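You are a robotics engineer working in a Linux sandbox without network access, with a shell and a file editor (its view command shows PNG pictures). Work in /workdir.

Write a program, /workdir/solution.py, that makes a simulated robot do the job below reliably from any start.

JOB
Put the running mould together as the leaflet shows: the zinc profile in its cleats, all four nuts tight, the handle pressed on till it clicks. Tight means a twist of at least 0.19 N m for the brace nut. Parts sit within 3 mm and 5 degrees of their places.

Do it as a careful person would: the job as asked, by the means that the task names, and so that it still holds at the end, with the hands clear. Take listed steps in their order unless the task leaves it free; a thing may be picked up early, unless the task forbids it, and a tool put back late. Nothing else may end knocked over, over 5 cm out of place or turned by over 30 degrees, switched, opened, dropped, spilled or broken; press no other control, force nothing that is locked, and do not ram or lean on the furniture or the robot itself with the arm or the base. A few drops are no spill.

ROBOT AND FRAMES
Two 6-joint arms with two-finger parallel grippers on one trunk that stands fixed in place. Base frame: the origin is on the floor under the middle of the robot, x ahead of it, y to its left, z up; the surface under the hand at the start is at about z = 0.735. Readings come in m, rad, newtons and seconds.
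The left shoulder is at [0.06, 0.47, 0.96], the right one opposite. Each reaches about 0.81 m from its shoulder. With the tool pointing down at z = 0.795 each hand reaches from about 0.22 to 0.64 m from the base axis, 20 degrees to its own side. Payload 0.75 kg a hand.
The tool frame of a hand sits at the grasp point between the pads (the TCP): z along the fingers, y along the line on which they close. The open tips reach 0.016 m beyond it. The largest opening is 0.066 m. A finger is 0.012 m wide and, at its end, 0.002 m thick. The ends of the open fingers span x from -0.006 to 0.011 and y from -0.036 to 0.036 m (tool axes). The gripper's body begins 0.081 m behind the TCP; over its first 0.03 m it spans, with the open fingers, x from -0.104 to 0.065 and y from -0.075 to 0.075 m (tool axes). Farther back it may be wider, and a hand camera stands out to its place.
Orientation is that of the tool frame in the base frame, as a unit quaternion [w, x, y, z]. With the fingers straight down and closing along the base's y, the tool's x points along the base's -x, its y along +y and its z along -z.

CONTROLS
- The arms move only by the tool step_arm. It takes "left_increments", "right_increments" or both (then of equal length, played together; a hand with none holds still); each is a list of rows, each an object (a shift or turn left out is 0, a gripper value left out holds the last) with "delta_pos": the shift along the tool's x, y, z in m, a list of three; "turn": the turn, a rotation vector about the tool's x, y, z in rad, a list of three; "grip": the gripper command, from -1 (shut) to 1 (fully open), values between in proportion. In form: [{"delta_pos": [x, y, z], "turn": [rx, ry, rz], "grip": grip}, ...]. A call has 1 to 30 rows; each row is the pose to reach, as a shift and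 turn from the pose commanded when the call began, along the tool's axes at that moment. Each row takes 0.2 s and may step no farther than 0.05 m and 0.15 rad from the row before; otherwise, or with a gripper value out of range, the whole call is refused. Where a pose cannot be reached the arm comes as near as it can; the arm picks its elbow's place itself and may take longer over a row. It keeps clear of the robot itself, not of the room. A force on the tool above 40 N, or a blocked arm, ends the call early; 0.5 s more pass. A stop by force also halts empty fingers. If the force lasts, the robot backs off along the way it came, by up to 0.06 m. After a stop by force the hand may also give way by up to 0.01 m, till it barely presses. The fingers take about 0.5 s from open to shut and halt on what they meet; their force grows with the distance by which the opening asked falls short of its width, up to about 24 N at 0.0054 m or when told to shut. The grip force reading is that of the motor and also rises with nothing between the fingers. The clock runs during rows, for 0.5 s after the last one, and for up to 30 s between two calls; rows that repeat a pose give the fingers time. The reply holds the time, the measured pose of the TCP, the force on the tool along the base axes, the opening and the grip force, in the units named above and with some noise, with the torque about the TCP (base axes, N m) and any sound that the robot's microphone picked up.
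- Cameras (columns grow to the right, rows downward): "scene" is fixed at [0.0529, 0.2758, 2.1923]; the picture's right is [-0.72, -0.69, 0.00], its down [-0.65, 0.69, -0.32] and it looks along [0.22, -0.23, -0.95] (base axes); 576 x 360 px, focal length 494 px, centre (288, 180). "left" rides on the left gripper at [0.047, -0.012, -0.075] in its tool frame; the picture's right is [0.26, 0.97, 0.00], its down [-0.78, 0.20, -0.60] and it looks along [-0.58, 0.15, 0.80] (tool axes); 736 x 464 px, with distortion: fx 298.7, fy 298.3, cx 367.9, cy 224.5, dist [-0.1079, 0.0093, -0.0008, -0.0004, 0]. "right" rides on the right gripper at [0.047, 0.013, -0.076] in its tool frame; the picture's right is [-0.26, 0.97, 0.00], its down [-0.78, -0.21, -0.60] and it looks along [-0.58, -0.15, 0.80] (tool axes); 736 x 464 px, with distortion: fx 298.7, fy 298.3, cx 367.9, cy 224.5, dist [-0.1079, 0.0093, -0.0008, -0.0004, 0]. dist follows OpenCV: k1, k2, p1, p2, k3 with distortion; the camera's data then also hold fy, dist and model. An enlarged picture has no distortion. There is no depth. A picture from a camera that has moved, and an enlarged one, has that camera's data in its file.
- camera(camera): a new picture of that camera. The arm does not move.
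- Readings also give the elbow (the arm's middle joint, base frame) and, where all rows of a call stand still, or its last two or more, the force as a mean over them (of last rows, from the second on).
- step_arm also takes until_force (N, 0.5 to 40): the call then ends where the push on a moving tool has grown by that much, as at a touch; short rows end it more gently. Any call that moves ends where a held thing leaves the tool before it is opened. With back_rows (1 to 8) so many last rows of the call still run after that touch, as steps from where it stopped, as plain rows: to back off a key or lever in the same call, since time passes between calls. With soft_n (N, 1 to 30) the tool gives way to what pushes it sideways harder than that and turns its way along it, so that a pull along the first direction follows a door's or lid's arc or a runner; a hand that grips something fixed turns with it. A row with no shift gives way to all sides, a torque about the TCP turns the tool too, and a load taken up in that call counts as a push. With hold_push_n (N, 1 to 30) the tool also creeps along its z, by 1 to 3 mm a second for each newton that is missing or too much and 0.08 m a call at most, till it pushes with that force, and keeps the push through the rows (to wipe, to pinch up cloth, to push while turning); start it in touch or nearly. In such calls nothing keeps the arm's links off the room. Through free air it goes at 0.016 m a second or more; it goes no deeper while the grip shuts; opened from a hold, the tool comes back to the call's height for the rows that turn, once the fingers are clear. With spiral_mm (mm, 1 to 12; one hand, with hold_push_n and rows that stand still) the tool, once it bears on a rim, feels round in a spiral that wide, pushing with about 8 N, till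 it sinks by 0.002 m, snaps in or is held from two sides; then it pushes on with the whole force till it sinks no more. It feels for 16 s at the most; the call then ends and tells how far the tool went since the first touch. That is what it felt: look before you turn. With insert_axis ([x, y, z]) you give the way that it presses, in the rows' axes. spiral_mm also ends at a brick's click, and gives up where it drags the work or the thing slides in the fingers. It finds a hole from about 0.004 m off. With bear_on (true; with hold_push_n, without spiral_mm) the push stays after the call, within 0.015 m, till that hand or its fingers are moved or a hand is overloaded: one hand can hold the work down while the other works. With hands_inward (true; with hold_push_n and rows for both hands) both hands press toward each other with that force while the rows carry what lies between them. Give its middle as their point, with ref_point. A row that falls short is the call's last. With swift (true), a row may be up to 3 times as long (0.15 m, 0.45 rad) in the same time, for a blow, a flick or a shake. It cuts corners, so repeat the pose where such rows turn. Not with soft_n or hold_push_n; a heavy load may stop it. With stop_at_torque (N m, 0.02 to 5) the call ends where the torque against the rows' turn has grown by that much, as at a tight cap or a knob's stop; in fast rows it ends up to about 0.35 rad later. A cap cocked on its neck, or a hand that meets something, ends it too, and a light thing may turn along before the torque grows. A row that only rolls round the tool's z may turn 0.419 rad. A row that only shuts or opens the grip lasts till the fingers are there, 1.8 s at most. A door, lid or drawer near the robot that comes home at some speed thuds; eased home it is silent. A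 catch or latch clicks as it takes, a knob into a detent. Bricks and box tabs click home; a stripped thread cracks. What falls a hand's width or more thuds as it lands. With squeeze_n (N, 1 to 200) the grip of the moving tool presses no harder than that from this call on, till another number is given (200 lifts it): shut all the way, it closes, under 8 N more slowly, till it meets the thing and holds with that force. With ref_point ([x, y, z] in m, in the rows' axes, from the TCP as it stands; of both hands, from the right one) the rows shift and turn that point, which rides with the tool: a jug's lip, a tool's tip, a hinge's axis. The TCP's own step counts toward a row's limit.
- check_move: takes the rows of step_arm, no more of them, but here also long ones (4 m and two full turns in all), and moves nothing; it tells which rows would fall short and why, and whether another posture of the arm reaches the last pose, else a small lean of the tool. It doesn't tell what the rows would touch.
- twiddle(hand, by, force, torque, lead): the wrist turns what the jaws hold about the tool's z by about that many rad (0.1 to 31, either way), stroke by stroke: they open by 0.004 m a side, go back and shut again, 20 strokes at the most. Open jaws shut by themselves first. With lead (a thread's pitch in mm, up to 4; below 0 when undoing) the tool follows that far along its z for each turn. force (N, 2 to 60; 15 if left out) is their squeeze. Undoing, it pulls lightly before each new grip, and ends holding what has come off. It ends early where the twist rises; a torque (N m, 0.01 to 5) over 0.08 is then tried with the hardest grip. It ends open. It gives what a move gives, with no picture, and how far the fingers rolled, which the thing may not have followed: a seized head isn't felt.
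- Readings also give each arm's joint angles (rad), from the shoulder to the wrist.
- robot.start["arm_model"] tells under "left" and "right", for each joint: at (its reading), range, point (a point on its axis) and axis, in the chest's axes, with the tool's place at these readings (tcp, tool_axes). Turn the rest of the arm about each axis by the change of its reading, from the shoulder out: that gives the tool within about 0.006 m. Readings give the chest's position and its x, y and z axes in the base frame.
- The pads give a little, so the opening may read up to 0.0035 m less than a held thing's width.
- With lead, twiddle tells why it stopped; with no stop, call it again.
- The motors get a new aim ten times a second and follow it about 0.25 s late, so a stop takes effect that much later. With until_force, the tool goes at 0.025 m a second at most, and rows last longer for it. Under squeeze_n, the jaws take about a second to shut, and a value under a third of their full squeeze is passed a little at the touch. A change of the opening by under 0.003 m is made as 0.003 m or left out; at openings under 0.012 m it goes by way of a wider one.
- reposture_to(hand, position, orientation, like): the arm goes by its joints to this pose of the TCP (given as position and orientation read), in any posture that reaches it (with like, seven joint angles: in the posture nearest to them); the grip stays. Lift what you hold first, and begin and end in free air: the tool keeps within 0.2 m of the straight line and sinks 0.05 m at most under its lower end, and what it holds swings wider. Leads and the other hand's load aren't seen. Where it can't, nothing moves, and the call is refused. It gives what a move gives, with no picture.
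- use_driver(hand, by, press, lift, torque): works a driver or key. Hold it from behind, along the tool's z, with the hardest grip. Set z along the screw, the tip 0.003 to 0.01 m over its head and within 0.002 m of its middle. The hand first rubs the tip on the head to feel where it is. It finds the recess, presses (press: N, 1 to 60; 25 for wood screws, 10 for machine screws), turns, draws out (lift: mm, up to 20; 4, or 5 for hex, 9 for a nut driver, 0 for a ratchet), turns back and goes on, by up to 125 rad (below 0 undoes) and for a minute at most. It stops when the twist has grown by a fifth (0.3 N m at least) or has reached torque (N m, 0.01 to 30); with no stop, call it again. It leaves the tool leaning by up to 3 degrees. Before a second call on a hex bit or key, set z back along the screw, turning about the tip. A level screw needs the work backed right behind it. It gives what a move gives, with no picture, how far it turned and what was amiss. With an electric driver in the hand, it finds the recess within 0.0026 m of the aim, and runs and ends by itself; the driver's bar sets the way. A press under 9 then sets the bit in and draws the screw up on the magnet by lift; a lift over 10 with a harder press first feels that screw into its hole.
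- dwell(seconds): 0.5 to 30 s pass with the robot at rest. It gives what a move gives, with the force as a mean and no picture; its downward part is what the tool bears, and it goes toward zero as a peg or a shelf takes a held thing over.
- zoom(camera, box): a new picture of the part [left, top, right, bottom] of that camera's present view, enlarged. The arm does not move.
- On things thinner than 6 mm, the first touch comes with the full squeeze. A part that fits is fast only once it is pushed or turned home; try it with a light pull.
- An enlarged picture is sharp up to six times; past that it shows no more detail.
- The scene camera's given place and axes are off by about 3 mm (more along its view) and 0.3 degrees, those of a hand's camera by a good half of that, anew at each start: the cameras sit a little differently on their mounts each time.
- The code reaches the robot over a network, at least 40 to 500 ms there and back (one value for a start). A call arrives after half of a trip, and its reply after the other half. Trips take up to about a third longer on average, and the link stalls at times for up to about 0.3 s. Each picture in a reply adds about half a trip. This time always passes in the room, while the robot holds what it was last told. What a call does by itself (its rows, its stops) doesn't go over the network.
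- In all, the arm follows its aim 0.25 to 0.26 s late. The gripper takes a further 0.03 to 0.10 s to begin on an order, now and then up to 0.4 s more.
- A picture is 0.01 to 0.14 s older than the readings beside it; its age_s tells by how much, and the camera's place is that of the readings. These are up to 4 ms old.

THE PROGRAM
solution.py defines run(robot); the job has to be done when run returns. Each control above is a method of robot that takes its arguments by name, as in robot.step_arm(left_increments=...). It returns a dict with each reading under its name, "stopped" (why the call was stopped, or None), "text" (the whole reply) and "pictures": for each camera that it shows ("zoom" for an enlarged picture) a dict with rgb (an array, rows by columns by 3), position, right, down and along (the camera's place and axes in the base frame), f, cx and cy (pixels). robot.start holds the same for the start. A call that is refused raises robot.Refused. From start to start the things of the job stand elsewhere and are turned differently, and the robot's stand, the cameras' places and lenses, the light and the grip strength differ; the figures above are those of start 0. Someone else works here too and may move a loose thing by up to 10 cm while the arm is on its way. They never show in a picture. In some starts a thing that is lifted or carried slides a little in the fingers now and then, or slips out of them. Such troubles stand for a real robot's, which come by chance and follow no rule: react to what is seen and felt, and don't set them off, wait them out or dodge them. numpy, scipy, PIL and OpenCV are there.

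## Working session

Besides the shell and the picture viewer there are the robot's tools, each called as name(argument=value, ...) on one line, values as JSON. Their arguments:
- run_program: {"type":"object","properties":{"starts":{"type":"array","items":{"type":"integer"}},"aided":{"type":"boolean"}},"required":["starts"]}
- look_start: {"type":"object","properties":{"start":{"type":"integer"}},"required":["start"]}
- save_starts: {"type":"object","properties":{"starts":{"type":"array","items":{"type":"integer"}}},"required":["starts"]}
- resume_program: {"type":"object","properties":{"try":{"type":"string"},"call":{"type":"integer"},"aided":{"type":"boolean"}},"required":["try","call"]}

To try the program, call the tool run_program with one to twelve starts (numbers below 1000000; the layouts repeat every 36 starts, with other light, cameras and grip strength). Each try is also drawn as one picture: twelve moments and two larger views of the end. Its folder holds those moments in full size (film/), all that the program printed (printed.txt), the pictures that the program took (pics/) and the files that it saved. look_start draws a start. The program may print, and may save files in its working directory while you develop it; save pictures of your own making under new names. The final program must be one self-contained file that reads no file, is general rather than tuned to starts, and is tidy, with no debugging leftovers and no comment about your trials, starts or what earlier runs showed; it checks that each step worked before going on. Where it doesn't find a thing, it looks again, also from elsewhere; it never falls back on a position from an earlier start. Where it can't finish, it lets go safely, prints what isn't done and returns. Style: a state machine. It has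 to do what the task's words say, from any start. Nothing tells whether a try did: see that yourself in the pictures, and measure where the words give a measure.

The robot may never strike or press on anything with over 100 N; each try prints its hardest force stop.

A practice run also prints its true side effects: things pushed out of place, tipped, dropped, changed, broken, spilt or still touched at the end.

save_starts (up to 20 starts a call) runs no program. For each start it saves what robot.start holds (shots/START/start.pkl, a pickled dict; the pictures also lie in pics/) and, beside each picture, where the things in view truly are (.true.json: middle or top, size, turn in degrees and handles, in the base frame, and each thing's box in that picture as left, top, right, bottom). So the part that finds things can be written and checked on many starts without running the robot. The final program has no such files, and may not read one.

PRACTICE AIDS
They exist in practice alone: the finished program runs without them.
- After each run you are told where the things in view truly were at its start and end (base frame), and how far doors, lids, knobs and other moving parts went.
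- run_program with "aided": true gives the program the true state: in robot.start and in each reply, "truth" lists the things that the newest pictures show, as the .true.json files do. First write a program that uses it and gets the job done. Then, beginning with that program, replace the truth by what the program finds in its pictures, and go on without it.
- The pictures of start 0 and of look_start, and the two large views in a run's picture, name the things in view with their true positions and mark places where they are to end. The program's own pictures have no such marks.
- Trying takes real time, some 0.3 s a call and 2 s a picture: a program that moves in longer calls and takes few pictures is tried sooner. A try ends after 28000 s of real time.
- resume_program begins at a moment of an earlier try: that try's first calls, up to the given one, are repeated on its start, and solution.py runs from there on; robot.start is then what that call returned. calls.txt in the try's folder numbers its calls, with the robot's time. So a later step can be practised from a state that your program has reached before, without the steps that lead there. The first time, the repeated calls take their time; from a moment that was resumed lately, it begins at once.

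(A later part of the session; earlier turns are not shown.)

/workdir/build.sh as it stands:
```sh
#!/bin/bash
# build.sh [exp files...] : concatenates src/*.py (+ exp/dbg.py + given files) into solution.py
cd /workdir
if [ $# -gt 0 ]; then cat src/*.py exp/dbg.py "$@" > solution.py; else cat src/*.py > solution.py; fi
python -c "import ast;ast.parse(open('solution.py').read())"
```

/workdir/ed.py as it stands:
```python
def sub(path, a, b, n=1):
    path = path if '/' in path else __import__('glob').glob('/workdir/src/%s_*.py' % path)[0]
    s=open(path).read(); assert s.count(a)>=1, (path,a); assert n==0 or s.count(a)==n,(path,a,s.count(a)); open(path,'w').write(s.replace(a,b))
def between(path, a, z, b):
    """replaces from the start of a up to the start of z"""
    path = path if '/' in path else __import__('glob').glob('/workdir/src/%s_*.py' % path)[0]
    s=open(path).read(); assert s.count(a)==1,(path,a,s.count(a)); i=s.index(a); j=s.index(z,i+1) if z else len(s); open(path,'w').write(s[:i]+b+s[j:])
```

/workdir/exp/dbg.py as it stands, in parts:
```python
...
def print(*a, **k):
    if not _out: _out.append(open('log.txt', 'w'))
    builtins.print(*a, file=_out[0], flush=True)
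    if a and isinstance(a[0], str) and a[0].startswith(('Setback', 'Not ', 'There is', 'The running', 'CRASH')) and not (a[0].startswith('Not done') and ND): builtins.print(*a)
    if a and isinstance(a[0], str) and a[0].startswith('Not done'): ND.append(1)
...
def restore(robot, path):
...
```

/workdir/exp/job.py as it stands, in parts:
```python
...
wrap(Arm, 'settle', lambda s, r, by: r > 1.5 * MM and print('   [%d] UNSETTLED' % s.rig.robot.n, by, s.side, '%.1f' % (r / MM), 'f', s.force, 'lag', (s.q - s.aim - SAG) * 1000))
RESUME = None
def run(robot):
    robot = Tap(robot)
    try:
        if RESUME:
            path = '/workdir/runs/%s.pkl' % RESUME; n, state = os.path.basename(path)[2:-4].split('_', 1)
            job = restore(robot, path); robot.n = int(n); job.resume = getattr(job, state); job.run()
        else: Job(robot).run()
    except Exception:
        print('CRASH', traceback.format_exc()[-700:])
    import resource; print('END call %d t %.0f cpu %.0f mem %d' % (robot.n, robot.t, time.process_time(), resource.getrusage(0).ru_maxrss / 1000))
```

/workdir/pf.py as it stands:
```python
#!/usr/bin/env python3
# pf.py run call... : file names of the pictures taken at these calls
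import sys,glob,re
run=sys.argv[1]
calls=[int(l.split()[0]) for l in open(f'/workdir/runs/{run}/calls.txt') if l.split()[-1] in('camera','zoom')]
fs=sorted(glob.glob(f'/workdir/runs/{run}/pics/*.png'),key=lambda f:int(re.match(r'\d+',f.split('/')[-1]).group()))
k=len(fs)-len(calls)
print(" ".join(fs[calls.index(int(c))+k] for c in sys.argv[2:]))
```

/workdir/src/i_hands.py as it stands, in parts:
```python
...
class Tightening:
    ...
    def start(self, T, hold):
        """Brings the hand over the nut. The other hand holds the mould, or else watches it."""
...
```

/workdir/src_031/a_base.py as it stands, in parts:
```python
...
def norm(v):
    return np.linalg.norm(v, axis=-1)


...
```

```bash
cd /workdir && cat src/i_hands.py
```

```text
# ---------------------------------------------------------------- picking and placing

SLIP = sigmas((1, 0.1, 1), (0.15, 1.5, 0.15))  # what a part may do between the pads
PITCH = 1 * MM
TIPS = np.array([2.75, 0, 16]) * MM


class Hands:
    """Picks parts up and puts them down, watching them all the way."""

    def __init__(self, rig, scene, space, eyes):
        self.rig, self.scene, self.space, self.eyes = rig, scene, space, eyes
        self.board, self.slipper = scene.named('board'), scene.named('slipper')

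    def hover(self, arm, T, rise, width=None, roll=None):
        q = arm.joints_for(T)
        if arm.margin(q) < -0.1:
            raise Failed('out of the %s hand\'s reach' % arm.side)
        self.space.travel(arm, self.space.raised(arm, q if roll is None else np.r_[q[:5], roll], rise), width)
        arm.sync()

    def above(self, arm, T, height):
        """Takes the tool to a height above pose T, or as high as it reaches."""
        goals = shift(np.outer(np.linspace(height, 0, 10), Z)) @ T
        arm.glide(goals[np.argmax(arm.margin(arm.joints_for(goals, arm.q)) > -0.05)])

    def check_lying(self, arm, part):
        """Looks at a part that lies below the hand. It is lost if neither picture shows it there."""
        part.loosen(FLAT)
        for point in (None, part.centre):
            if self.eyes.sees(self.eyes.look(arm, point, part.radius + 0.015), part, FLAT):
                return
        part.lose()
        raise Failed('the %s is not where it was' % part.name)

    def check_mould(self, arms):
        """Looks at the mould with one hand after the other. It is lost if it fails to show where it is in view."""
        verdicts = []
        for arm in filter(None, arms):
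            verdicts.append(self.eyes.sees(self.eyes.look(arm), self.slipper, FLAT))
            if verdicts[-1]:
                return
        if False in verdicts:
            self.slipper.lose()
            raise Failed('the slipper is not where it was')

    def check_held(self, arm, look, shaken=1.0):
        """Whether the look shows the held part, wherever it has slipped to."""
        return self.eyes.sees(look, arm.load, max(shaken, 1) * SLIP, PADS[0])

    def close_on(self, plan, root, squeeze=UNLIMITED):
        """Shuts the fingers on a part in the planned grasp. The root is the part itself, or what it stands on."""
        arm, part, grasp = plan.arm, plan.part, plan.grasp
        self.hover(arm, part.world @ grasp, 0.06, min(plan.width + 2 * LEEWAY + 4 * MM, OPEN))
        expected = part.world
        self.check_lying(arm, root)
        self.above(arm, part.world @ grasp, 0.027)
        self.check_lying(arm, root)
        strayed = offset(expected, part.world)
        if norm(strayed[:3]) > 6 * MM or norm(strayed[3:]) > 10 * DEG:
            raise Failed('the %s has moved' % part.name)
        arm.glide(shift(3 * MM * Z) @ part.world @ grasp)
        arm.settle(part.world @ grasp, PADS[0], 0.8 * MM, 5)
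        clearance = carry(arm.tool, TIPS)[2] - self.eyes.ground(arm.tool[:3, 3])
        if plan.purpose == 'raise' and clearance < 6 * MM:
            arm.glide(shift(-(clearance + 2.5 * MM) * Z) @ arm.tool)
        arm.grip(0, squeeze)
        if not max(plan.width - 4.5 * MM, 0.5 * MM) < arm.width < plan.width + 2 * MM:
            root.loosen(4 * FLAT)
            part.fumbled += 1
            if part.round:
                part.lose()
            raise Failed('the fingers did not get hold of the %s' % part.name)

    def pick(self, plan):
        arm, part = plan.arm, plan.part
        self.close_on(plan, part)
        self.take(arm, part)
        arm.rise(0.045)
        part.loosen(2 * SLIP, PADS[0])
        self.check_held(arm, self.eyes.look(arm))

    def stand_up(self, plan):
        """Swings a toppled part upright in a grip so light that it turns between the pads, and lifts it."""
        arm, part, point = plan.arm, plan.part, plan.goal
        self.close_on(plan, part, 7)
        poses = righted(part, point, np.linspace(0, 1, 9))
        hinge, arm.load_width = carry(inv(arm.tool) @ part.world, point), arm.width
        for T, tool in zip(poses[1:], shift(carry(poses[1:], point) - carry(part.world, point)) @ arm.tool):
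            arm.glide(tool)
            part.move_to(arm.hand, shift(carry(arm.tool, hinge) - carry(T, point)) @ T, sigmas(1.5, 2))
        arm.grip(0)
        arm.rise(0.045)
        part.loosen(sigmas(0, (0, 8, 0)), hinge)
        part.askew = part.kind == 'stock'
        if self.check_held(arm, self.eyes.look(arm)) is False:
            raise Failed('the %s does not hang upright' % part.name)

    @staticmethod
    def take(arm, part):
        """Ties the part to the hand, whose pads have centred and squared it."""
        local, normal = inv(arm.tool) @ part.world, Z if part.round else X if part.kind in ('stock', 'zinc') else Y
        across = local[:3, :3] @ normal
        squared = unit(across * (X + Z if part.round else Y))
        local = shift(PADS[0]) @ pose(rotation(np.cross(across, squared))) @ shift(-PADS[0]) @ local
        nearest = carry(inv(local), PADS[0]) * (Z if part.round else 1 - normal)
        part.attach(arm.hand, shift(-carry(local, nearest)[1] * Y) @ local, sigmas((0.5, 0.6, 0.5), 0.4))
        part.loosen(SLIP, PADS[0])
        arm.load_width = arm.width

    @staticmethod
    def let_go(arm, rise=0.06):
        arm.grip(min(arm.width + 13 * MM, OPEN))
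        arm.rise(rise)

    def set_down(self, plan):
        arm, part = plan.arm, plan.part

        def tool_for(height):
            return shift(height * Z) @ self.eyes.rested(part, plan.goal) @ inv(part.local)

        self.hover(arm, tool_for(0), 0.06)
        part.loosen(2 * SLIP, PADS[0])
        self.check_held(arm, self.eyes.look(arm))
        self.above(arm, tool_for(0), 0.02)
        arm.glide(tool_for(6 * MM))
        part.loosen(SLIP, PADS[0])
        self.check_held(arm, self.eyes.look(arm))
        arm.settle(tool_for(3 * MM), PADS[0], 1.5 * MM, 3)
        arm.glide(tool_for(-1.5 * MM))
        part.move_to(self.board, self.eyes.settled(part, part.world), sigmas((2.5, 2.5, 0.2), (0.2, 0.2, 1.5)))
        part.ferried += 1
        self.let_go(arm, 0.045)
        self.check_lying(arm, part)

    def slide(self, plan):
        """Slides the mould along the board by one of its parts."""
        arm, part, slipper = plan.arm, plan.part, self.slipper
        goal = plan.goal[:3, 3]
        self.close_on(plan, slipper)
        hold, attitude_ = inv(arm.tool) @ slipper.world, arm.tool[:3, :3]
        for attempt in range(20):
            rest = (goal - part.place) * (1, 1, 0)
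            if norm(rest) < (4 + 0.3 * attempt) * MM:
                return self.let_go(arm)
            leg = unit(rest) * min(norm(rest) + 2 * MM, 0.03)
            arm.glide(pose(attitude_, (part.world @ plan.grasp)[:3, 3] + leg), until_force=20)
            slipper.move_to(self.board, self.eyes.settled(slipper, arm.tool @ hold), 2.5 * FLAT)
            if not self.eyes.sees(self.eyes.look(arm), slipper, FLAT) or not arm.synced:
                break
            hold = inv(arm.tool) @ slipper.world
        raise Failed('the mould does not slide to its place')

    def press(self, arm, T, forces):
        """Presses with the shut fingertips, with one force after the other till something clicks.

        T is the pose of the tool, as a function, at which they just touch.
        """
        self.above(arm, T(), 0.012)
        self.eyes.look(arm)
        arm.glide(shift(4 * MM * Z) @ T())
        arm.settle(shift(2.5 * MM * Z) @ T(), TIPS, 0.8 * MM, 5)
        clicks = self.rig.clicks
        for force in forces:
            if self.rig.clicks == clicks:
                arm.send([arm.aim] * 15, hold_push_n=force)
        arm.lose_aim()
        arm.rise(0.07)


class Fitting:
    """Brings a held part onto its seat in small steps, while the other hand's camera watches from the side."""

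    def __init__(self, hands, plan, step):
        self.hands, self.eyes, self.step = hands, hands.eyes, step
        self.arm, self.part, self.index, self.spotter = plan.arm, plan.part, plan.index, None
        self.base, self.clicks = hands.scene.named(step.bases[0]), hands.rig.clicks
        self.turned = self.doubts = 0

    @property
    def clicked(self):
        return self.hands.rig.clicks > self.clicks

    @property
    def home(self):
        return self.step.seats(self.hands.scene)[self.index]

    @property
    def mouth(self):
        return carry(self.home, self.step.keys.mean(0)) + self.step.lead * Z

    @property
    def point(self):
        return carry(self.part.local, self.step.keys.mean(0))

    def misses(self):
        """Where the part's keys are, from where they are to end."""
        return carry(self.part.world, self.step.keys) - carry(self.home, self.step.keys)

    def height(self):
        return self.misses()[:, 2].max()

    def tool_for(self, height, aside=(0, 0)):
        return self.home @ shift((*aside, height)) @ inv(self.part.local)

    def shake_mould(self, shaken):
        self.hands.slipper.loosen(shaken * 0.5 * FLAT)
        for part in self.hands.slipper.riders:
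            if part.kind != 'nut':
                part.loosen(min(shaken, 1) * sigmas(0.15, 0.2 if part.kind == 'stock' else 0.1))

    def watch(self, shaken=1.0):
        """Looks anew at the part and its seat, both of which may have given way."""
        part, radius = self.part, norm(self.step.keys - self.step.keys.mean(0)).max() + 0.03
        part.loosen(shaken * SLIP, PADS[0])
        self.shake_mould(shaken)
        looks = [self.eyes.look(self.spotter, self.mouth, radius)] if self.spotter else []
        looks.append(self.eyes.look(self.arm))
        self.hands.check_held(self.arm, looks[-1])
        self.doubts = 0 if any((shares.get(part) or 0) > SURE for _, shares in looks) else self.doubts + 1
        if self.doubts > 2:
            part.askew = part.round
            raise Failed('the %s is not in the fingers as it should be' % part.name)

    def approach(self):
        """Brings the part over its seat, and makes sure that the mould is where it is thought to be."""
        self.hands.hover(self.arm, self.tool_for(self.step.lead), 0.03)
        self.shake_mould(2)
        self.part.loosen(2 * SLIP, PADS[0])
        working = [self.arm.joints_for(self.tool_for(height), self.arm.q) for height in (0, self.step.lead)]
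        self.spotter = self.eyes.watch_from_side(self.arm, self.mouth, np.nan_to_num(working))
        self.hands.check_mould([self.spotter, self.arm])
        self.watch()

    def line_up(self):
        lead, bias = self.step.lead, np.array([self.step.bias, 0])
        self.arm.glide(self.tool_for(lead + 8 * MM, bias))
        self.watch(0.3)
        for _ in range(3):
            self.arm.settle(self.tool_for(lead + 3.5 * MM, bias), self.point, 0.5 * MM, 6)
            self.watch(0.1)
            if norm(self.misses()[:, :2] - self.home[:2, :2] @ bias).max() < 0.8 * MM:
                break

    def enter(self):
        """Steps down until the keys are in. Where they rest on a rim, it feels around, and towards a guiding wall."""
        arm, lead, bias, stuck = self.arm, self.step.lead, np.array([self.step.bias, 0]), 0
        for _ in range(24):
            before = self.height()
            aside = bias if before > lead - 1.2 * MM else -bias * (0.8 + 0.3 * stuck)
            aside = aside + 0.45 * MM * np.sqrt(max(stuck - 1, 0)) * spin(Z, 2.4 * stuck)[:2, 0]
            arm.edge(self.tool_for(self.misses()[:, 2].mean() - 2.2 * MM, aside), self.point, before > lead + 3 * MM)
            self.watch(0.5)
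            if self.height() < lead - self.step.bite:
                return True
            stuck += before - self.height() < 0.6 * MM and before < lead + 1.5 * MM and arm.force[2] > TOUCH
            if stuck > 6 or np.ptp(self.misses()[:, 2]) > 5 * MM or arm.force[2] > OVERLOAD:
                break
        return False

    def lower(self):
        for _ in range(8):
            if self.height() < self.step.stop + 1.8 * MM:
                return True
            self.arm.glide(self.tool_for(max(self.height() - 0.025, self.step.stop - 1.5 * MM)))
            self.watch()
        return False

    def insert(self):
        for _ in range(4):
            self.line_up()
            if self.enter():
                self.lower()
                return
        raise Failed('the %s does not go in' % self.part.name)

    def seat(self, spread):
        """Takes the part to be on its seat; a nut as far above it as it has not been turned down yet."""
        height = max(self.step.stop - PITCH * self.turned / (2 * np.pi), 0.3 * MM) if self.part.kind == 'nut' else 0
        self.part.move_to(self.base, shift(height * Z) @ self.home, spread)

    def release(self):
        self.seat(sigmas(0.5, 0.5))
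        self.hands.let_go(self.arm)

    def shows_seated(self, arms):
        """Whether enlarged pictures from all these hands, and of a round part two at least, show the part on its seat."""
        part, step, pictures = self.part, self.step, []
        for arm in filter(None, arms):
            part.known = False
            self.eyes.look(arm)
            pictures.append(self.eyes.look(arm, carry(self.home, part.middle), part.radius + 0.02)[0].pin(self.base))
            self.seat(sigmas(0.5, 0.5))
        best = (SURE, None)
        for height in np.unique([0, step.stop, step.lead - step.bite]):
            part.move_to(self.base, shift(height * Z) @ self.home, sigmas((0.7, 0.7, 3), 1))
            shares = [share for picture in pictures if (share := self.hands.scene.fit(picture, part)) is not None]
            if len(shares) > part.round and norm(self.misses()[:, :2]).max() < 3 * MM:
                best = max(best, (min(shares), part.world), key=lambda entry: entry[0])
            if best[0] > 0.8:
                break
        if best[1] is not None:
            part.move_to(self.base, best[1], sigmas(0.3, 0.3))
        return best[1] is not None

    def rest(self):
        """Looks for the part on its seat, if need be from new sides. Gives how high above it the part is, or None."""
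        self.shake_mould(2)
        self.hands.check_mould([self.spotter, self.arm])
        sides = (self.eyes.views(self.mouth, 0.22, angles) for angles in (((45, 30), (55, -30)), ((30, 70), (30, -70))))
        if not self.shows_seated([self.spotter, self.arm]) and not any(self.shows_seated(arms) for arms in sides):
            self.part.lose()
            return None
        if self.part.kind == 'nut':
            self.seat(sigmas(0.2, 0.1))
        return self.height()


class Tightening:
    """Runs a nut down its stud with strokes of the last joint, and feels when it is tight."""

    STROKE = 2.6
    GRIP = np.array([0.7, 0, 9]) * MM
    FREE_RUN, LEAST_RUN = 35.5, 30  # rad that a nut can be turned fast, and that it takes at least to come down
    DRAG, FIRM, ENOUGH, TIGHT = 0.04, 0.09, 0.215, 0.27  # N m: the joint's own friction, and twists beyond that

    def __init__(self, fitting, arm):
        self.fitting, self.hands, self.eyes = fitting, fitting.hands, fitting.eyes
        self.nut, self.arm, self.spotter, self.steadied = fitting.part, arm, None, False
        self.twists, self.firm_for, self.escapes = [], 0, 0

    def grip_pose(self):
        """The pose of the upright tool on the nut, rolled as it is now."""
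        T = self.arm.tool
        T = nudged(T, np.r_[0, 0, 0, np.cross(T[:3, 2], -Z)])
        return shift(carry(self.nut.world, HOLDS['nut'][1][0] * np.array(MM)) - carry(T, self.GRIP)) @ T

    def roll(self, angle, **options):
        """Turns the last joint to an angle, counted the way that tightens."""
        arm = self.arm
        angles = np.linspace(arm.aim[5], arm.sign * angle, int(abs(arm.sign * angle - arm.aim[5]) / 0.4) + 2)[1:]
        for part in np.array_split(angles, len(angles) // 8 + 1):
            aims = [np.r_[arm.aim[:5], q] for q in [*part, part[-1], part[-1]]]
            if arm.send(aims, **options)['stopped']:
                break

    def turn(self, by, **options):
        """Turns the nut on, to the end of the stroke at most. Gives whether the fingers can go on with it."""
        arm, before = self.arm, self.arm.q[5]
        self.roll(min(arm.sign * arm.aim[5] + by, self.STROKE), **options)
        self.fitting.turned += arm.sign * (arm.q[5] - before)
        escaped = arm.width < span(self.nut) - 5 * MM
        self.escapes += escaped
        return arm.synced and not escaped and arm.sign * arm.aim[5] < self.STROKE - 0.03

    def start(self, T, hold):
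        """Brings the hand over the nut. The other hand holds the mould, or else watches it."""
        arm, hands = self.arm, self.hands
        hands.hover(arm, T, 0.035, 0.04, -arm.sign * self.STROKE)
        if hold:
            hands.close_on(hold, hands.slipper)
        rolled = [np.r_[arm.joints_for(T)[:5], angle] for angle in np.linspace(-2.6, 2.6, 7)]
        self.spotter = hold.arm if hold else self.eyes.watch_from_side(arm, self.nut.centre, rolled)
        self.steadied = bool(hold)

    def observe(self):
        """Looks anew at the nut and at the mould, which may have turned with it."""
        self.fitting.shake_mould(2)
        self.fitting.seat(sigmas((0.25, 0.25, 0.1), 0.05))
        pivot = carry(inv(self.hands.board.world), self.nut.place)
        self.hands.slipper.loosen(sigmas(0, (0, 0, 1 if self.steadied else 3)), pivot)
        if self.spotter:
            self.eyes.look(self.spotter, *([self.nut.centre, 0.05] if self.steadied else []))
        self.hands.check_mould([self.arm, self.spotter])

    def is_tight(self):
        """Whether three readings in a row have shown twist to spare, or just enough where the pads keep slipping."""
        twists = np.array([self.DRAG] * 3 + self.twists)
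        twists -= np.median(twists[twists < self.DRAG + 0.07])
        peak = np.median([twists[2:], twists[1:-1], twists[:-2]], 0).max()
        return peak > (self.ENOUGH if self.firm_for > 0.8 or self.escapes > 1 else self.TIGHT)

    def snug(self):
        """Turns on in small steps until the nut is tight or the stroke ends."""
        going = True
        while going and not self.is_tight():
            if self.firm_for > 2.4 or self.escapes > 3:
                raise Failed('the nut does not get tight')
            firm = bool(self.twists) and self.twists[-1] > self.DRAG + self.FIRM
            going = self.turn(0.08 if firm else 0.2)
            self.firm_for += 0.08 * firm
            self.twists.append(self.arm.moment[2])
            if firm and going and not self.steadied:
                self.observe()

    def stroke(self):
        """One stroke. Gives True once the nut is tight."""
        arm = self.arm
        self.observe()
        if arm.tool[2, 3] - self.grip_pose()[2, 3] > 6 * MM:
            self.hands.above(arm, self.grip_pose(), 0.015)
            arm.glide(shift(3 * MM * Z) @ self.grip_pose())
        arm.settle(self.grip_pose(), self.GRIP, 0.6 * MM, 6)
        arm.grip(0)
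        if abs(arm.width - span(self.nut)) > 4 * MM:
            raise Failed('the fingers did not get hold of the nut')
        free = 0 if self.twists else self.FREE_RUN - self.fitting.turned
        if free <= 0 or self.turn(free, stop_at_torque=0.17):
            self.snug()
        if self.is_tight():
            return True
        arm.grip(0.04)
        if not arm.synced:
            self.twists.append(self.DRAG)
            arm.rise(0.03)
            arm.sync()
        self.roll(-self.STROKE)
        return False
```

```bash
cd /workdir && cat smoke.py; cat /tmp/rc.py; cat rp.py; cat exp/drops.py; ./build.sh exp/job.py; time OMP_NUM_THREADS=1 python smoke.py 0
```

```text
# runs solution.py against the kinematic stand-in (fits faked) to catch crashes in the build and its hooks
import sys,os; A=sys.argv[1:]; sys.argv=sys.argv[:1]
exec(open('/workdir/sim.py').read())
import importlib.util; os.makedirs('/tmp/smoke',exist_ok=True); os.chdir('/tmp/smoke')
spec=importlib.util.spec_from_file_location('solution','/workdir/solution.py'); S=importlib.util.module_from_spec(spec); sys.modules['solution']=S; spec.loader.exec_module(S)
n=int(A[0]); robot=Stand(pickle.load(open(f'/workdir/shots/{n}/start.pkl','rb'))); src=layout(n)[0]
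cam=robot.camera; robot.camera=lambda camera: robot.reply(pictures=robot.start['pictures']) if camera=='scene' else cam(camera)
init=S.Job.__init__
def bind(self,r): init(self,r); robot.bind(self)
S.Job.__init__=bind
fb=S.Eyes.find_board
def find_board(self): fb(self); S.Scene.fit=Scene.fit; S.DRAW=False
S.Eyes.find_board=find_board
def search(self,pictures):
    for p,o in zip(self.scene.parts,src.parts):
        if not p.known: p.attach(self.board,o.local,sigmas(.1,.1)); p.known=True
    return np.zeros((0,3))
S.Eyes.search=search
S.run(robot)
import sys; A=sys.argv[1:]
exec(open('/workdir/rp.py').read())
D=pickle.load(open('/workdir/recog.pkl','rb'))
def cases():
    for run,pics,parts in D:
        job=Job(Fake(pickle.load(open('/workdir/shots/0/start.pkl','rb')))); sc=job.scene; b=job.eyes.board
        B=shift((0.7,0,BOARD_TOP)); b.attach(None,B,sigmas(.01,.001)); b.known=True
        for i,T in parts.items():
            if i: sc.parts[i].attach(b,T,sigmas(.01,.001)); sc.parts[i].known=True
        for k in range(0,len(pics),2):
            ps=[]
            for d in pics[k:k+2]:
                p=Picture.__new__(Picture); p.__dict__.update(d); p.anchor=b; p.blurred={}; p.blockers=[(s,B@T) for s,T in d['blockers']]; ps.append(p)
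            d=pics[k]; part=min((p for p in sc.parts if p.round),key=lambda p:norm(np.cross(p.centre-B[:3,3]-d['eye'],d['ray'])))
            yield run,job,part,ps
if __name__=='__main__' or 1:
  rng=np.random.default_rng(int(A[0]))
  for run,job,part,ps in cases():
    T=part.world; tilt=angle_between(T[:3,2],Z)/DEG
    if part.kind!='nut' and len(A)<2 or tilt<5 and len(A)<2: continue
    c=part.centre; out=[]
    for rep in range(4 if len(A)<2 else 1):
        part.known=False; t0=time.time()
        job.eyes.recognise(part,ps,np.r_[c[:2]+rng.normal(0,.004,2),job.eyes.ground(c)+.01])
        sh=[job.scene.fit(p,part) for p in ps] if part.known else []
        out.append('t%.0f d%.0f %s %.0fs'%(angle_between(part.world[:3,2],Z)/DEG,norm(part.centre-c)/MM,'/'.join('%.2f'%(s or 0) for s in sh),time.time()-t0))
    part.move_to(job.eyes.board,T,sigmas(.01,.001))
    print(run[4:],part.kind,'%.0f'%tilt,' | '.join(out),flush=True)
import glob,pickle,sys,time,json
for f in sorted(glob.glob('/workdir/src/*.py')): exec(compile(open(f).read(),f,'exec'))
_p=print; _ab=Scene.absorb
exec(open('/workdir/exp/dbg.py').read())
print=_p; Scene.absorb=_ab
class Fake:
    def __init__(s,start): s.start=start
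def grid(ims,cols,out,sc=1):
    H=max(i.shape[0] for i in ims);W=max(i.shape[1] for i in ims)
    ims=[cv2.copyMakeBorder(i,0,H-i.shape[0],0,W-i.shape[1],0) for i in ims]
    while len(ims)%cols: ims.append(np.zeros_like(ims[0]))
    M=np.vstack([np.hstack(ims[k:k+cols]) for k in range(0,len(ims),cols)])
    if sc!=1: M=cv2.resize(M,None,fx=sc,fy=sc,interpolation=cv2.INTER_AREA)
    cv2.imwrite(out,M)
def replay(run):
    """yields (scene, rig, space, eyes, call name, picture) for every picture of a logged run; board found on the first"""
    L=pickle.load(open(f'/workdir/runs/{run}/log.pkl','rb'))
    scene,rig,space,eyes=make(Fake(L[0][2]))
    scene.things={}
    for name,kw,o in L:
        for t in o.get('truth') or []: scene.things[tuple(t['centre'])]=t
    for name,(x,y,z,yaw) in START_PLACES.items():
        part=next(p for p in scene.parts if p.name==name)
        part.attach(eyes.board,shift(np.array([x,y,z])*MM)@spin(Z,yaw*DEG),sigmas((2,2,.05),(.03,1 if name=='zinc' else .03,1.5))); part.known=True
    for name,kw,o in L[1:]:
        for arm in rig.arms:
            if arm.side+'_position' in o: arm.read(o)
        if name in('camera','zoom'):
            arm=rig.left if kw['camera']=='left' else rig.right
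            pic=Picture(o['pictures']['zoom' if name=='zoom' else arm.side],arm)
            if not eyes.board.known: eyes.find_board(pic)
            yield scene,rig,space,eyes,name,pic
RUNS=[f'012_start{k}' for k in (3,5,16,28,32,35)]
def dataset(run,DATA=[]):
    """scene with the board at (0,0,.744), pinned pictures, true small things"""
    if not DATA: DATA.append(pickle.load(open('/workdir/data.pkl','rb')))
    D,things,P=DATA[0][run]
    scene,rig,space,eyes=make(Fake(pickle.load(open('/workdir/shots/0/start.pkl','rb'))))
    B=shift((0,0,BOARD_TOP)); eyes.board.attach(None,B,sigmas(.01,.001)); eyes.board.known=True
    for p in scene.parts[1:]:
        if p.name in P: p.attach(eyes.board,P[p.name],sigmas(.01,.001)); p.known=True
    pics=[]
    for d in D:
        pic=Picture.__new__(Picture); pic.__dict__.update({k:d[k] for k in('rgb','size','focal','centre','lens')})
        pic.arm=rig.left if d['side']=='left' else rig.right; pic.anchor=eyes.board; pic.mount=d['fixed']; pic.blurred={}; pic.name=d['name']
        pic.blockers=[b for T,F in zip(d['tools'],d['fore']) for b in [(FINGERS[s],B@T@shift(s*.033*Y)) for s in(-1,1)]+[(PALM,B@T),([FOREARM],B@F)]]
        pics.append(pic)
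    small=[dict(t,at=t['rel']+B[:3,3]) for t in things if t['name'] in('pillar','brace nut','red handle','leaflet')]
    return scene,rig,space,eyes,pics,small
def thaw(run, calls):
    """yields (n, job, picture) with the scene as it was before that picture was absorbed"""
    import subprocess
    job=Job(Fake(pickle.load(open('/workdir/shots/%d/start.pkl'%(int(run.split('start')[1])%36),'rb')))); sc=job.scene
    f=open(f'/workdir/runs/{run}/frames.pkl','rb')
    while True:
        try: d=pickle.load(f)
        except EOFError: return
        if d['n'] not in calls: continue
        for m,s in zip(sc.members,d['nodes']):
            if isinstance(m,Node):
                m.parent=None if s[0] is None else sc.members[s[0]]; m.local=s[1]
                if s[2] is not None: m.known=s[2]
            else: m.errors,m.q,m.remainder,m.width,m.shoulder,m.lens_place=s; m.correct(np.zeros(9))
        sc.covariance=d['cov'].astype(float)
        p=Picture.__new__(Picture); p.__dict__.update(d['pic']); p.arm=getattr(job.rig,d['side'].replace('scene','overhead')); p.anchor=p.arm.camera; p.blurred={}; p.blockers=None
        p.rgb=cv2.imread(subprocess.check_output(['/workdir/pf.py',run,str(d['n'])]).decode().strip())[:,:,::-1]
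        yield d['n'],job,p
def zoom_at(run, n, job, wide):
    """the enlarged picture of call n, taken from the same place as the wide one"""
    import subprocess
    f=subprocess.check_output(['/workdir/pf.py',run,str(n)]).decode().strip(); d=json.load(open(f[:-3]+'json'))
    d['rgb']=cv2.imread(f)[:,:,::-1]; arm=wide.arm
    arm.reading=arm.frames(arm.q)[-1]@arm.remainder
    return Picture(d,arm)

def run(robot):
    robot = Tap(robot); job = Job(robot); job.survey()
    P, H, E, sc = job.planner, job.hands, job.eyes, job.scene
    rng = np.random.default_rng(int(abs(robot.start['left_wrist_force'][0] * 1e4 + robot.start['pictures']['scene']['position'][0] * 1e6)))
    names = ['long brace', 'short brace'] + (['stock', 'zinc'] if rng.uniform() < .5 else ['zinc', 'stock'])
    for k, name in enumerate(names):
        part = sc.named(name)
        try:
            plan = P.carriage(part, (shift(0.05 * Z) @ part.world)[None], 0.01, 'ferry')
            if not plan: builtins.print('no plan', name); continue
            arm = plan.arm; job.space.park(but=arm); H.pick(plan)
            far = rng.uniform() < (.85 if k < 2 else .4)
            if far:
                for _ in range(60):
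                    target = sc.named('slipper').place + np.r_[rng.normal(0, .05, 2), 0] if k < 2 else part.place + np.r_[rng.uniform(-.1, .03), rng.uniform(0, .3), 0]
                    goal = shift(np.r_[target[:2] - part.place[:2], rng.uniform(0.01, .09)]) @ nudged(part.world, np.r_[0, 0, 0, 0, 0, rng.normal(0, .5 if k < 2 else .1)])
                    T = goal @ inv(part.local); q = arm.joints_for(T, arm.q)
                    if arm.margin(q) > 0 and job.space.room(arm, q[None], arm.width, job.space.obstacles(), carry(part.local, skin(part.solids, 10)))[0] > .012:
                        job.space.travel(arm, q); break
            part.lose(); arm.grip(arm.width + (5 if name != 'zinc' else 4) * MM); job.free_hands()
            point = np.r_[part.centre[:2], BOARD_TOP]
            pics = E.look_around(point, 0.33, ((15, 25), (35, -35), (35, 70)))
            tr = [t for t in robot.truth if name.split()[0] in t['name']]
            builtins.print(name, far, 'from', part.centre / MM, [(t['centre'], t['yaw'], t['tilt']) for t in tr])
            job.extra = pics, tr, name; checkpoint(job, name.split()[0])
        except Failed as e:
            builtins.print('failed', name, e); job.free_hands()
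The running mould is together.
real	0m39.905s
user	0m39.422s
sys	0m0.567s
```

```bash
cd /workdir && sed -i 's/p.blurred={}; p.blockers=/p.blurred={}; p.to_known=None; p.blockers=/' /tmp/rc.py && sed -i 's/pic.blurred={}; pic.name/pic.blurred={}; pic.to_known=None; pic.name/; s/p.blurred={}; p.blockers=None/p.blurred={}; p.to_known=None; p.blockers=None/' rp.py && (OMP_NUM_THREADS=1 timeout 550 python /tmp/rc.py 0 > /tmp/rc.out 2>&1; cat /tmp/rc.out); ls runs/032_start128/ | grep cp | tail -5; ls runs/030_start71 | grep cp; ls runs/031_start83 | grep cp
```

```text
start41 nut 57 t58 d1 0.89/0.88 4s | t58 d1 0.88/0.89 3s | t58 d1 0.87/0.89 3s | t58 d1 0.89/0.89 3s
start54 nut 48 t89 d5 0.82/0.92 6s | t89 d5 0.81/0.92 7s | t89 d5 0.82/0.92 3s | t89 d5 0.81/0.91 4s
start67 nut 53 t53 d0 0.94/0.89 3s | t53 d0 0.95/0.89 3s | t53 d0 0.94/0.90 3s | t53 d0 0.95/0.89 3s
start69 nut 52 t52 d1 0.82/0.82 3s | t52 d2 0.85/0.87 10s | t52 d1 0.86/0.81 3s | t52 d2 0.86/0.90 3s
start71 nut 90 t89 d5 0.90/0.78 7s | t89 d5 0.88/0.80 4s | t89 d5 0.88/0.79 7s | t89 d5 0.90/0.80 7s
cp437_choose.pkl
cp437_search.pkl
cp444_choose.pkl
cp84_choose.pkl
cp98_set_down.pkl
cp0_choose.pkl
cp104_choose.pkl
cp119_set_down.pkl
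cp131_choose.pkl
cp146_set_down.pkl
cp157_choose.pkl
cp168_set_down.pkl
cp179_choose.pkl
cp190_fit.pkl
cp191_recover.pkl
cp192_choose.pkl
cp192_search.pkl
cp233_choose.pkl
cp233_search.pkl
cp273_choose.pkl
cp273_search.pkl
cp313_choose.pkl
cp82_choose.pkl
cp92_set_down.pkl
cp0_choose.pkl
cp108_choose.pkl
cp122_set_down.pkl
cp135_choose.pkl
cp147_fit.pkl
cp178_check.pkl
cp183_choose.pkl
cp195_fit.pkl
cp196_recover.pkl
cp198_choose.pkl
cp198_search.pkl
cp239_choose.pkl
cp239_search.pkl
cp279_choose.pkl
cp279_search.pkl
cp319_choose.pkl
cp84_choose.pkl
cp97_set_down.pkl
```

```bash
cd /workdir && python - <<'E'
from ed import *
sub('exp/job.py', """        if RESUME:
            path = '/workdir/runs/%s.pkl' % RESUME; n, state = os.path.basename(path)[2:-4].split('_', 1)
            job = restore(robot, path); robot.n = int(n); job.resume = getattr(job, state); job.run()
""", """        if RESUME and robot.start['time'] > 1:
            jobs = [(restore(robot, '/workdir/runs/%s.pkl' % r), r) for r in RESUME.split()]
            job, r = min(jobs, key=lambda j: sum(norm(a.reading[:3, 3] - robot.start[a.side + '_position']) for a in j[0].rig.arms)); del jobs
            n, state = os.path.basename(r)[2:].split('_', 1); print('RESUME', r)
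            robot.n = int(n); job.resume = getattr(job, state, None) or from_drop(job); job.run()
""")
sub('exp/job.py', "RESUME = None\n", """def from_drop(job):
    job.__dict__.pop('extra', None)
    return job.search
RESUME = '030_start71/cp192_search 031_start83/cp198_search 032_start128/cp437_search'
""")
E
./build.sh exp/job.py
```

```text
(no output)
```

resume_program(try="030_start71", call=192, aided=true)

```text
start 71: the program ran to its end; ended at 11949 s after 9498 calls; force stops 0; side effects: none; picture: runs/035_start71/film.png
truly, at the start (base frame, m): stock middle [0.586, -0.36, 0.797], turned -90.0 degrees; zinc profile middle [0.506, -0.335, 0.795], turned -90.0 degrees; pillar middle [0.408, 0.313, 0.774], turned 38.0 degrees; long brace middle [0.595, 0.26, 0.757], turned -89.0 degrees; pillar middle [0.346, 0.179, 0.774], turned 12.0 degrees; short brace middle [0.535, 0.26, 0.757], turned -92.0 degrees; brace nut middle [0.33, 0.059, 0.752], turned -116.0 degrees; brace nut middle [0.696, 0.24, 0.747], turned 94.0 degrees; brace nut middle [0.539, -0.315, 0.752], turned -54.0 degrees; brace nut middle [0.459, -0.122, 0.752], turned 49.0 degrees; red handle middle [0.605, -0.212, 0.758], turned 38.0 degrees; running mould work board middle [0.5, -0.04, 0.749], turned -90.0 degrees; slipper middle [0.495, 0.03, 0.797], turned -90.0 degrees
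truly, at the end (base frame, m): stock middle [0.382, 0.06, 0.797], turned -96.0 degrees; zinc profile middle [0.372, 0.031, 0.8], turned -96.0 degrees; pillar middle [0.494, 0.116, 0.799], turned -72.0 degrees; long brace middle [0.334, 0.057, 0.834], turned 115.0 degrees; pillar middle [0.295, 0.14, 0.798], turned -30.0 degrees; short brace middle [0.438, 0.072, 0.834], turned 38.0 degrees; brace nut middle [0.493, 0.117, 0.847], turned -75.0 degrees; brace nut middle [0.376, -0.028, 0.847], turned 85.0 degrees; brace nut middle [0.382, 0.03, 0.847], turned -175.0 degrees; brace nut middle [0.295, 0.141, 0.847], turned -27.0 degrees; red handle middle [0.641, -0.128, 0.758], turned 101.0 degrees
Setback in set_down: the stock is not where it was
Setback in stand_up: the fingers did not get hold of the stock
Setback in stand_up: the fingers did not get hold of the stock
Setback in stand_up: the stock has moved
Setback in stand_up: the stock does not hang upright
Setback in set_down: the stock is not where it was
Setback in set_down: the stock is not where it was
Setback in tighten: the nut does not run down
Setback in tighten: the nut does not run down
Setback in tighten: the nut does not run down
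Setback in tighten: the nut does not run down
Setback in tighten: the nut does not run down
Setback in tighten: the nut does not run down
Setback in tighten: the nut does not run down
Setback in tighten: the nut does not run down
Setback in tighten: the nut does not run down
Setback in tighten: the nut does not run down
Not done: a tight nut on the end stud
```

```bash
cd /workdir; cat lg.sh; grep -v "^      pic" runs/035_start71/log.txt | head -90 | cut -c1-200
```

```text
#!/bin/bash
# lg.sh run from to [all]: condensed log between two call numbers
python3 - "$@" <<'PY'
import sys,re
run,a,b=sys.argv[1],int(sys.argv[2]),int(sys.argv[3]); lvl=int(sys.argv[4]) if len(sys.argv)>4 else 0
n=0; last=''
for l in open(f'/workdir/runs/{run}/log.txt'):
    m=re.match(r'== \w+ call (\d+)|\s+pic (\d+)|\s+\[(\d+)\]|\s+(?:nut|enter|line_up|lower|approach|at)\s+(\d+)',l)
    if m: n=int([g for g in m.groups() if g][0])
    if not a<=n<=b: continue
    if lvl<2 and l.startswith('      pic'): continue
    if lvl<1 and (re.match(r'   (line_up|enter|lower|approach) ',l) or 'NEWPLACE' in l): continue
    if 'STOPPED' in l and 'STOPPED' in last: continue
    last=l
    print(re.sub(r' +',' ',l.rstrip())[:230])
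PY
RESUME 030_start71/cp192_search
== search call 192 t 342 cpu 1
   [195] NEWPLACE stock [ 551. -361.  777.] -89.0 67
   [195] NEWPLACE zinc profile [ 503. -335.  795.] -90.0 3
   [195] NEWPLACE pillar [408. 313. 774.] 38.0 0
   [195] NEWPLACE long brace [595. 260. 757.] -89.0 0
   [195] NEWPLACE pillar [341. 310. 774.] -23.0 0
   [195] NEWPLACE short brace [535. 260. 757.] -92.0 0
   [195] NEWPLACE brace nut [381. 390. 752.] -110.0 0
   [195] NEWPLACE brace nut [696. 240. 747.] 94.0 90
   [195] NEWPLACE brace nut [ 539. -315.  752.] -54.0 0
   [195] NEWPLACE brace nut [ 502. -450.  752.] -107.0 0
   [195] NEWPLACE red handle [ 605. -212.  758.] 38.0 81
   [195] NEWPLACE running mould work board [500. -40. 749.] -90.0 0
   [197] NEWPLACE slipper [416.  14. 797.] -90.0 0
    board [503.7 -42.3 748.7] tilt 0
    leaflet [835.  -25.3 867.7] tilt 0
    slipper [419.4  11.7 797.4] tilt 0
    stock [ 553.8 -363.8  777.2] tilt 67
    zinc [ 509.8 -337.3  795. ] tilt 2
    long brace [598.9 258.  757. ] tilt 0
    short brace [538.9 258.1 757.1] tilt 0
    pillar [412.1 311.  774.7] tilt 0
    pillar [344.8 308.3 774.6] tilt 0
    nut [ 505.  -452.4  752.2] tilt 0
    nut [384.7 387.4 752.4] tilt 0
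    nut [704.  238.8 747.7] tilt 92
    nut [ 542.3 -317.5  751.8] tilt 0
    handle [ 609.2 -214.4  757.9] tilt 80
== choose call 199 t 355 cpu 43
   PLAN raise stock right 0.5 [   0. -158.   97.] slant 1 [2.5 0.  9. ]
== stand_up call 199 t 355 cpu 44
   closed stand_up 211 62.6 5.2
   hangs [ 638.2 -361.5  840.9] tilt 27 w 4.9
== choose call 222 t 414 cpu 46
   PLAN ferry stock by right cost 1.6 from [ 665.6 -291.1  796.3] tilt 27 to [ 536.3 -456.8  744.2] slants 2 28 w 4.9
== set_down call 222 t 414 cpu 46
   [226] NEWPLACE leaflet [852. -28. 868.] -101.0 0
   [235] NEWPLACE stock [ 692. -300.  758.] 155.0 90
   [235] NEWPLACE red handle [ 637. -145.  758.] 130.0 79
   [236] NEWPLACE red handle [ 637. -129.  758.] 101.0 79
   at 236 check_lying:2006 < set_down:2106 < set_down:2530
Setback in set_down: the stock is not where it was
== recover call 236 t 436 cpu 50
== choose call 237 t 440 cpu 51
== search call 237 t 440 cpu 51
    board [503.7 -42.3 748.7] tilt 0
    leaflet [834.5 -25.4 867.6] tilt 0
    slipper [419.3  11.5 797.4] tilt 0
    stock [ 695.7 -301.6  758.2] tilt 90
    zinc [ 509.8 -337.2  794.9] tilt 2
    long brace [598.8 258.1 757. ] tilt 0
    short brace [538.8 258.1 757.1] tilt 0
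    pillar [412.1 311.  774.7] tilt 0
    pillar [344.8 308.3 774.6] tilt 0
    nut [ 505.3 -452.3  752.2] tilt 0
    nut [384.7 387.5 752.4] tilt 0
    nut [703.7 238.8 747.7] tilt 91
    nut [ 542.4 -317.3  751.7] tilt 0
    handle [ 609.1 -214.3  757.8] tilt 80
== choose call 243 t 452 cpu 135
   PLAN raise stock right 7.0 [   0. -158.   97.] slant 32 [ 2.5  0.  18.5]
== stand_up call 243 t 452 cpu 135
   at 255 close_on:2045 < g:2781 < stand_up:2058 < stand_up:2518
Setback in stand_up: the fingers did not get hold of the stock
== recover call 255 t 499 cpu 135
== choose call 257 t 503 cpu 135
   PLAN raise stock right 7.6 [   0. -158.   97.] slant 30 [ 2.5  0.  18.5]
== stand_up call 257 t 503 cpu 136
   at 269 close_on:2045 < g:2781 < stand_up:2058 < stand_up:2518
Setback in stand_up: the fingers did not get hold of the stock
== recover call 269 t 516 cpu 136
== choose call 271 t 520 cpu 136
   PLAN raise stock right 7.6 [   0. -158.   97.] slant 30 [ 2.5  0.  18.5]
== stand_up call 271 t 520 cpu 136
   [274] NEWPLACE stock [ 694. -308.  758.] 155.0 90
   at 276 close_on:2033 < g:2781 < stand_up:2058 < stand_up:2518
Setback in stand_up: the stock has moved
== recover call 276 t 524 cpu 137
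== choose call 278 t 529 cpu 137
   PLAN raise stock right 5.8 [   0. -158.   97.] slant 23 [ 2.5  0.  12.5]
== stand_up call 278 t 529 cpu 137
   closed stand_up 290 62.6 5.2
   at 301 stand_up:2069 < stand_up:2518
Setback in stand_up: the stock does not hang upright
== recover call 301 t 556 cpu 138
== choose call 301 t 556 cpu 138
   PLAN ferry stock by right cost 1.4 from [ 742.3 -369.3  803.9] tilt 1 to [ 536.3 -456.7  744.2] slants 23 23 w 4.7
== set_down call 301 t 556 cpu 139
   [313] NEWPLACE stock [ 698. -318.  753.] 133.0 90
```

View /workdir/runs/035_start71/film.png

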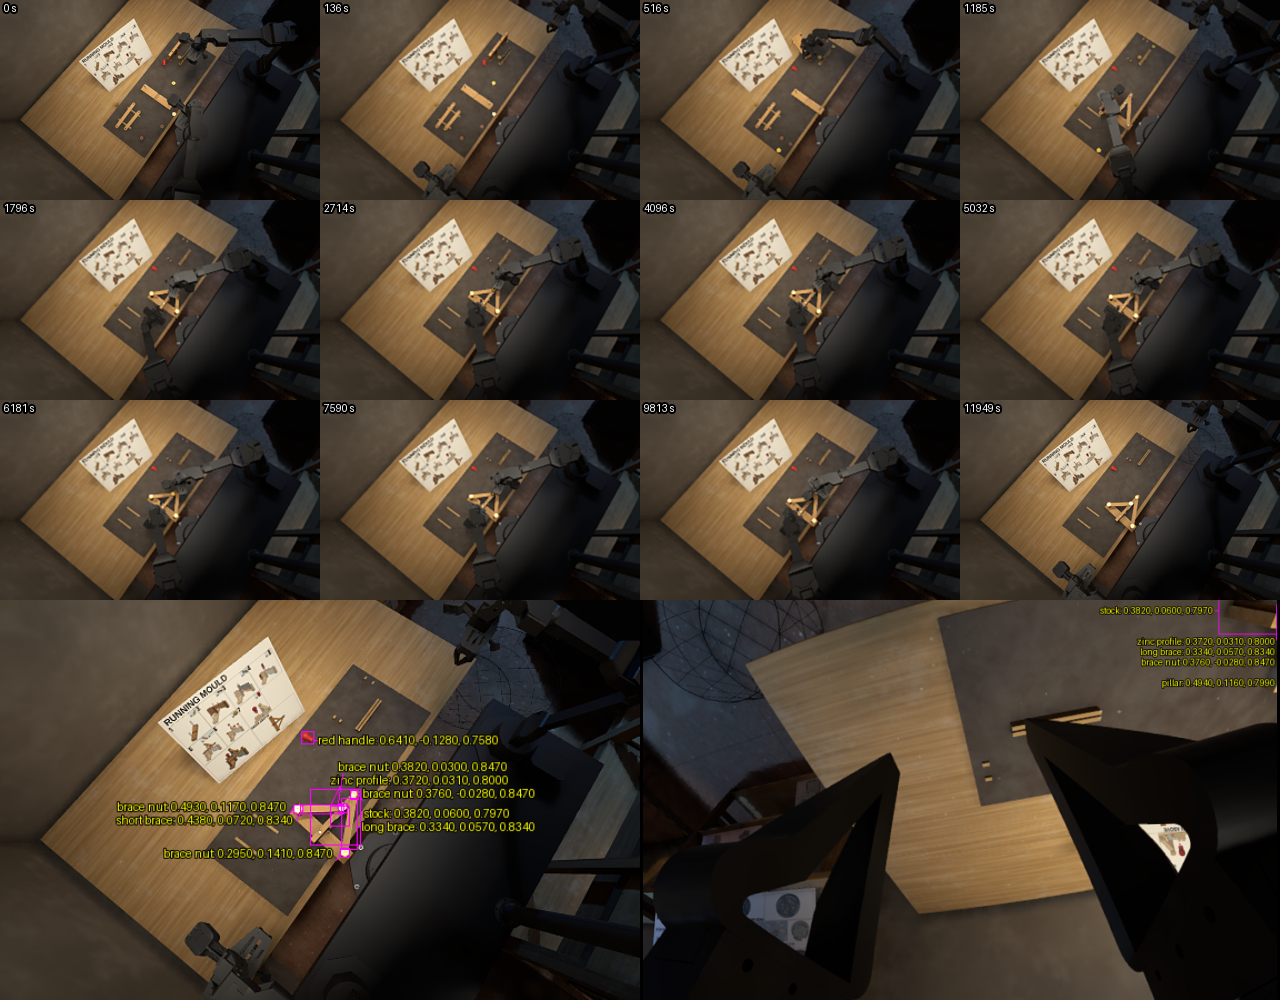

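```bash
cd /workdir && grep -v "^      pic" runs/035_start71/log.txt | grep -n "^==\|Setback\|Done" | sed -n 28,140p | cut -c1-110 | awk '{printf "%s | ", $0} NR%3==0{print ""}'
```

```text
92:Setback in set_down: the stock is not where it was | 93:== recover call 314 t 582 cpu 142 | 94:== choose call 316 t 586 cpu 142 | 
95:== search call 316 t 586 cpu 142 | 110:== choose call 322 t 598 cpu 219 | 112:== stand_up call 322 t 598 cpu 219 | 
116:== choose call 345 t 659 cpu 220 | 118:== set_down call 345 t 659 cpu 221 | 121:Setback in set_down: the stock is not where it was | 
122:== recover call 357 t 684 cpu 224 | 123:== choose call 358 t 687 cpu 224 | 124:== search call 358 t 687 cpu 224 | 
139:== choose call 364 t 698 cpu 308 | 141:== pick call 364 t 698 cpu 314 | 144:== set_down call 379 t 750 cpu 315 | 
145:== choose call 390 t 761 cpu 316 | 147:== pick call 390 t 761 cpu 318 | 150:== fit call 405 t 786 cpu 320 | 
171:== check call 483 t 850 cpu 329 | 173:== tick call 488 t 850 cpu 331 | 174:Done: the stock in the slipper's groove | 
175:== choose call 488 t 850 cpu 331 | 177:== pick call 488 t 850 cpu 332 | 180:== fit call 499 t 875 cpu 334 | 
193:== check call 544 t 916 cpu 344 | 195:== tick call 549 t 916 cpu 345 | 196:Done: the zinc profile in its cleats | 
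197:== choose call 549 t 916 cpu 345 | 199:== slide call 549 t 916 cpu 347 | 205:== choose call 568 t 950 cpu 350 | 
207:== pick call 568 t 950 cpu 352 | 210:== fit call 578 t 967 cpu 354 | 226:== check call 632 t 1014 cpu 365 | 
228:== tick call 637 t 1014 cpu 367 | 229:Done: a pillar on the far stud | 230:== choose call 637 t 1014 cpu 367 | 
232:== pick call 637 t 1014 cpu 369 | 235:== fit call 649 t 1038 cpu 370 | 248:== check call 690 t 1072 cpu 377 | 
250:== tick call 695 t 1072 cpu 379 | 251:Done: a pillar on the near stud | 252:== choose call 695 t 1072 cpu 379 | 
254:== pick call 695 t 1072 cpu 380 | 257:== fit call 708 t 1094 cpu 382 | 274:== check call 778 t 1155 cpu 397 | 
276:== tick call 783 t 1155 cpu 398 | 277:Done: the long brace on its studs | 278:== choose call 783 t 1155 cpu 398 | 
280:== pick call 783 t 1155 cpu 399 | 283:== fit call 796 t 1178 cpu 400 | 291:== check call 824 t 1209 cpu 406 | 
293:== tick call 829 t 1209 cpu 408 | 294:Done: the short brace on its studs | 295:== choose call 829 t 1209 cpu 408 | 
297:== pick call 829 t 1209 cpu 410 | 300:== fit call 842 t 1235 cpu 411 | 308:== check call 871 t 1268 cpu 416 | 
310:== choose call 876 t 1268 cpu 418 | 311:== tighten call 876 t 1268 cpu 418 | 326:== tick call 1007 t 1449 cpu 426 | 
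327:Done: a tight nut on the far stud | 328:== choose call 1007 t 1449 cpu 426 | 330:== pick call 1007 t 1449 cpu 428 | 
333:== fit call 1019 t 1469 cpu 429 | 343:== check call 1057 t 1507 cpu 438 | 345:== choose call 1062 t 1507 cpu 440 | 
347:== slide call 1062 t 1507 cpu 440 | 352:== choose call 1087 t 1543 cpu 443 | 353:== tighten call 1087 t 1543 cpu 444 | 
367:== tick call 1231 t 1725 cpu 450 | 368:Done: a tight nut on the near stud | 369:== choose call 1231 t 1725 cpu 450 | 
371:== pick call 1231 t 1725 cpu 450 | 374:== fit call 1243 t 1744 cpu 451 | 382:== check call 1269 t 1769 cpu 457 | 
384:== choose call 1274 t 1769 cpu 458 | 385:== tighten call 1274 t 1769 cpu 459 | 399:== tick call 1398 t 1941 cpu 466 | 
400:Done: a tight nut on the middle stud | 401:== choose call 1398 t 1941 cpu 466 | 403:== pick call 1398 t 1941 cpu 466 | 
406:== fit call 1409 t 1960 cpu 467 | 414:== check call 1436 t 1990 cpu 474 | 416:== choose call 1441 t 1990 cpu 476 | 
417:== tighten call 1441 t 1990 cpu 476 | 460:Setback in tighten: the nut does not run down | 461:== recover call 2097 t 2794 cpu 498 | 
462:== choose call 2101 t 2802 cpu 498 | 463:== check call 2101 t 2802 cpu 498 | 466:== choose call 2113 t 2818 cpu 503 | 
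467:== tighten call 2113 t 2818 cpu 503 | 515:Setback in tighten: the nut does not run down | 516:== recover call 2913 t 3785 cpu 529 | 
517:== choose call 2917 t 3793 cpu 529 | 518:== check call 2917 t 3793 cpu 529 | 521:== choose call 2929 t 3808 cpu 534 | 
522:== tighten call 2929 t 3808 cpu 534 | 570:Setback in tighten: the nut does not run down | 571:== recover call 3744 t 4784 cpu 556 | 
572:== choose call 3748 t 4792 cpu 556 | 573:== check call 3748 t 4792 cpu 556 | 576:== choose call 3760 t 4807 cpu 560 | 
578:== slide call 3760 t 4807 cpu 560 | 584:== choose call 3779 t 4835 cpu 562 | 585:== tighten call 3779 t 4835 cpu 562 | 
633:Setback in tighten: the nut does not run down | 634:== recover call 4616 t 5829 cpu 583 | 635:== choose call 4620 t 5837 cpu 583 | 
636:== check call 4620 t 5837 cpu 583 | 639:== choose call 4632 t 5853 cpu 588 | 640:== tighten call 4632 t 5853 cpu 588 | 
689:Setback in tighten: the nut does not run down | 690:== recover call 5466 t 6846 cpu 612 | 
```

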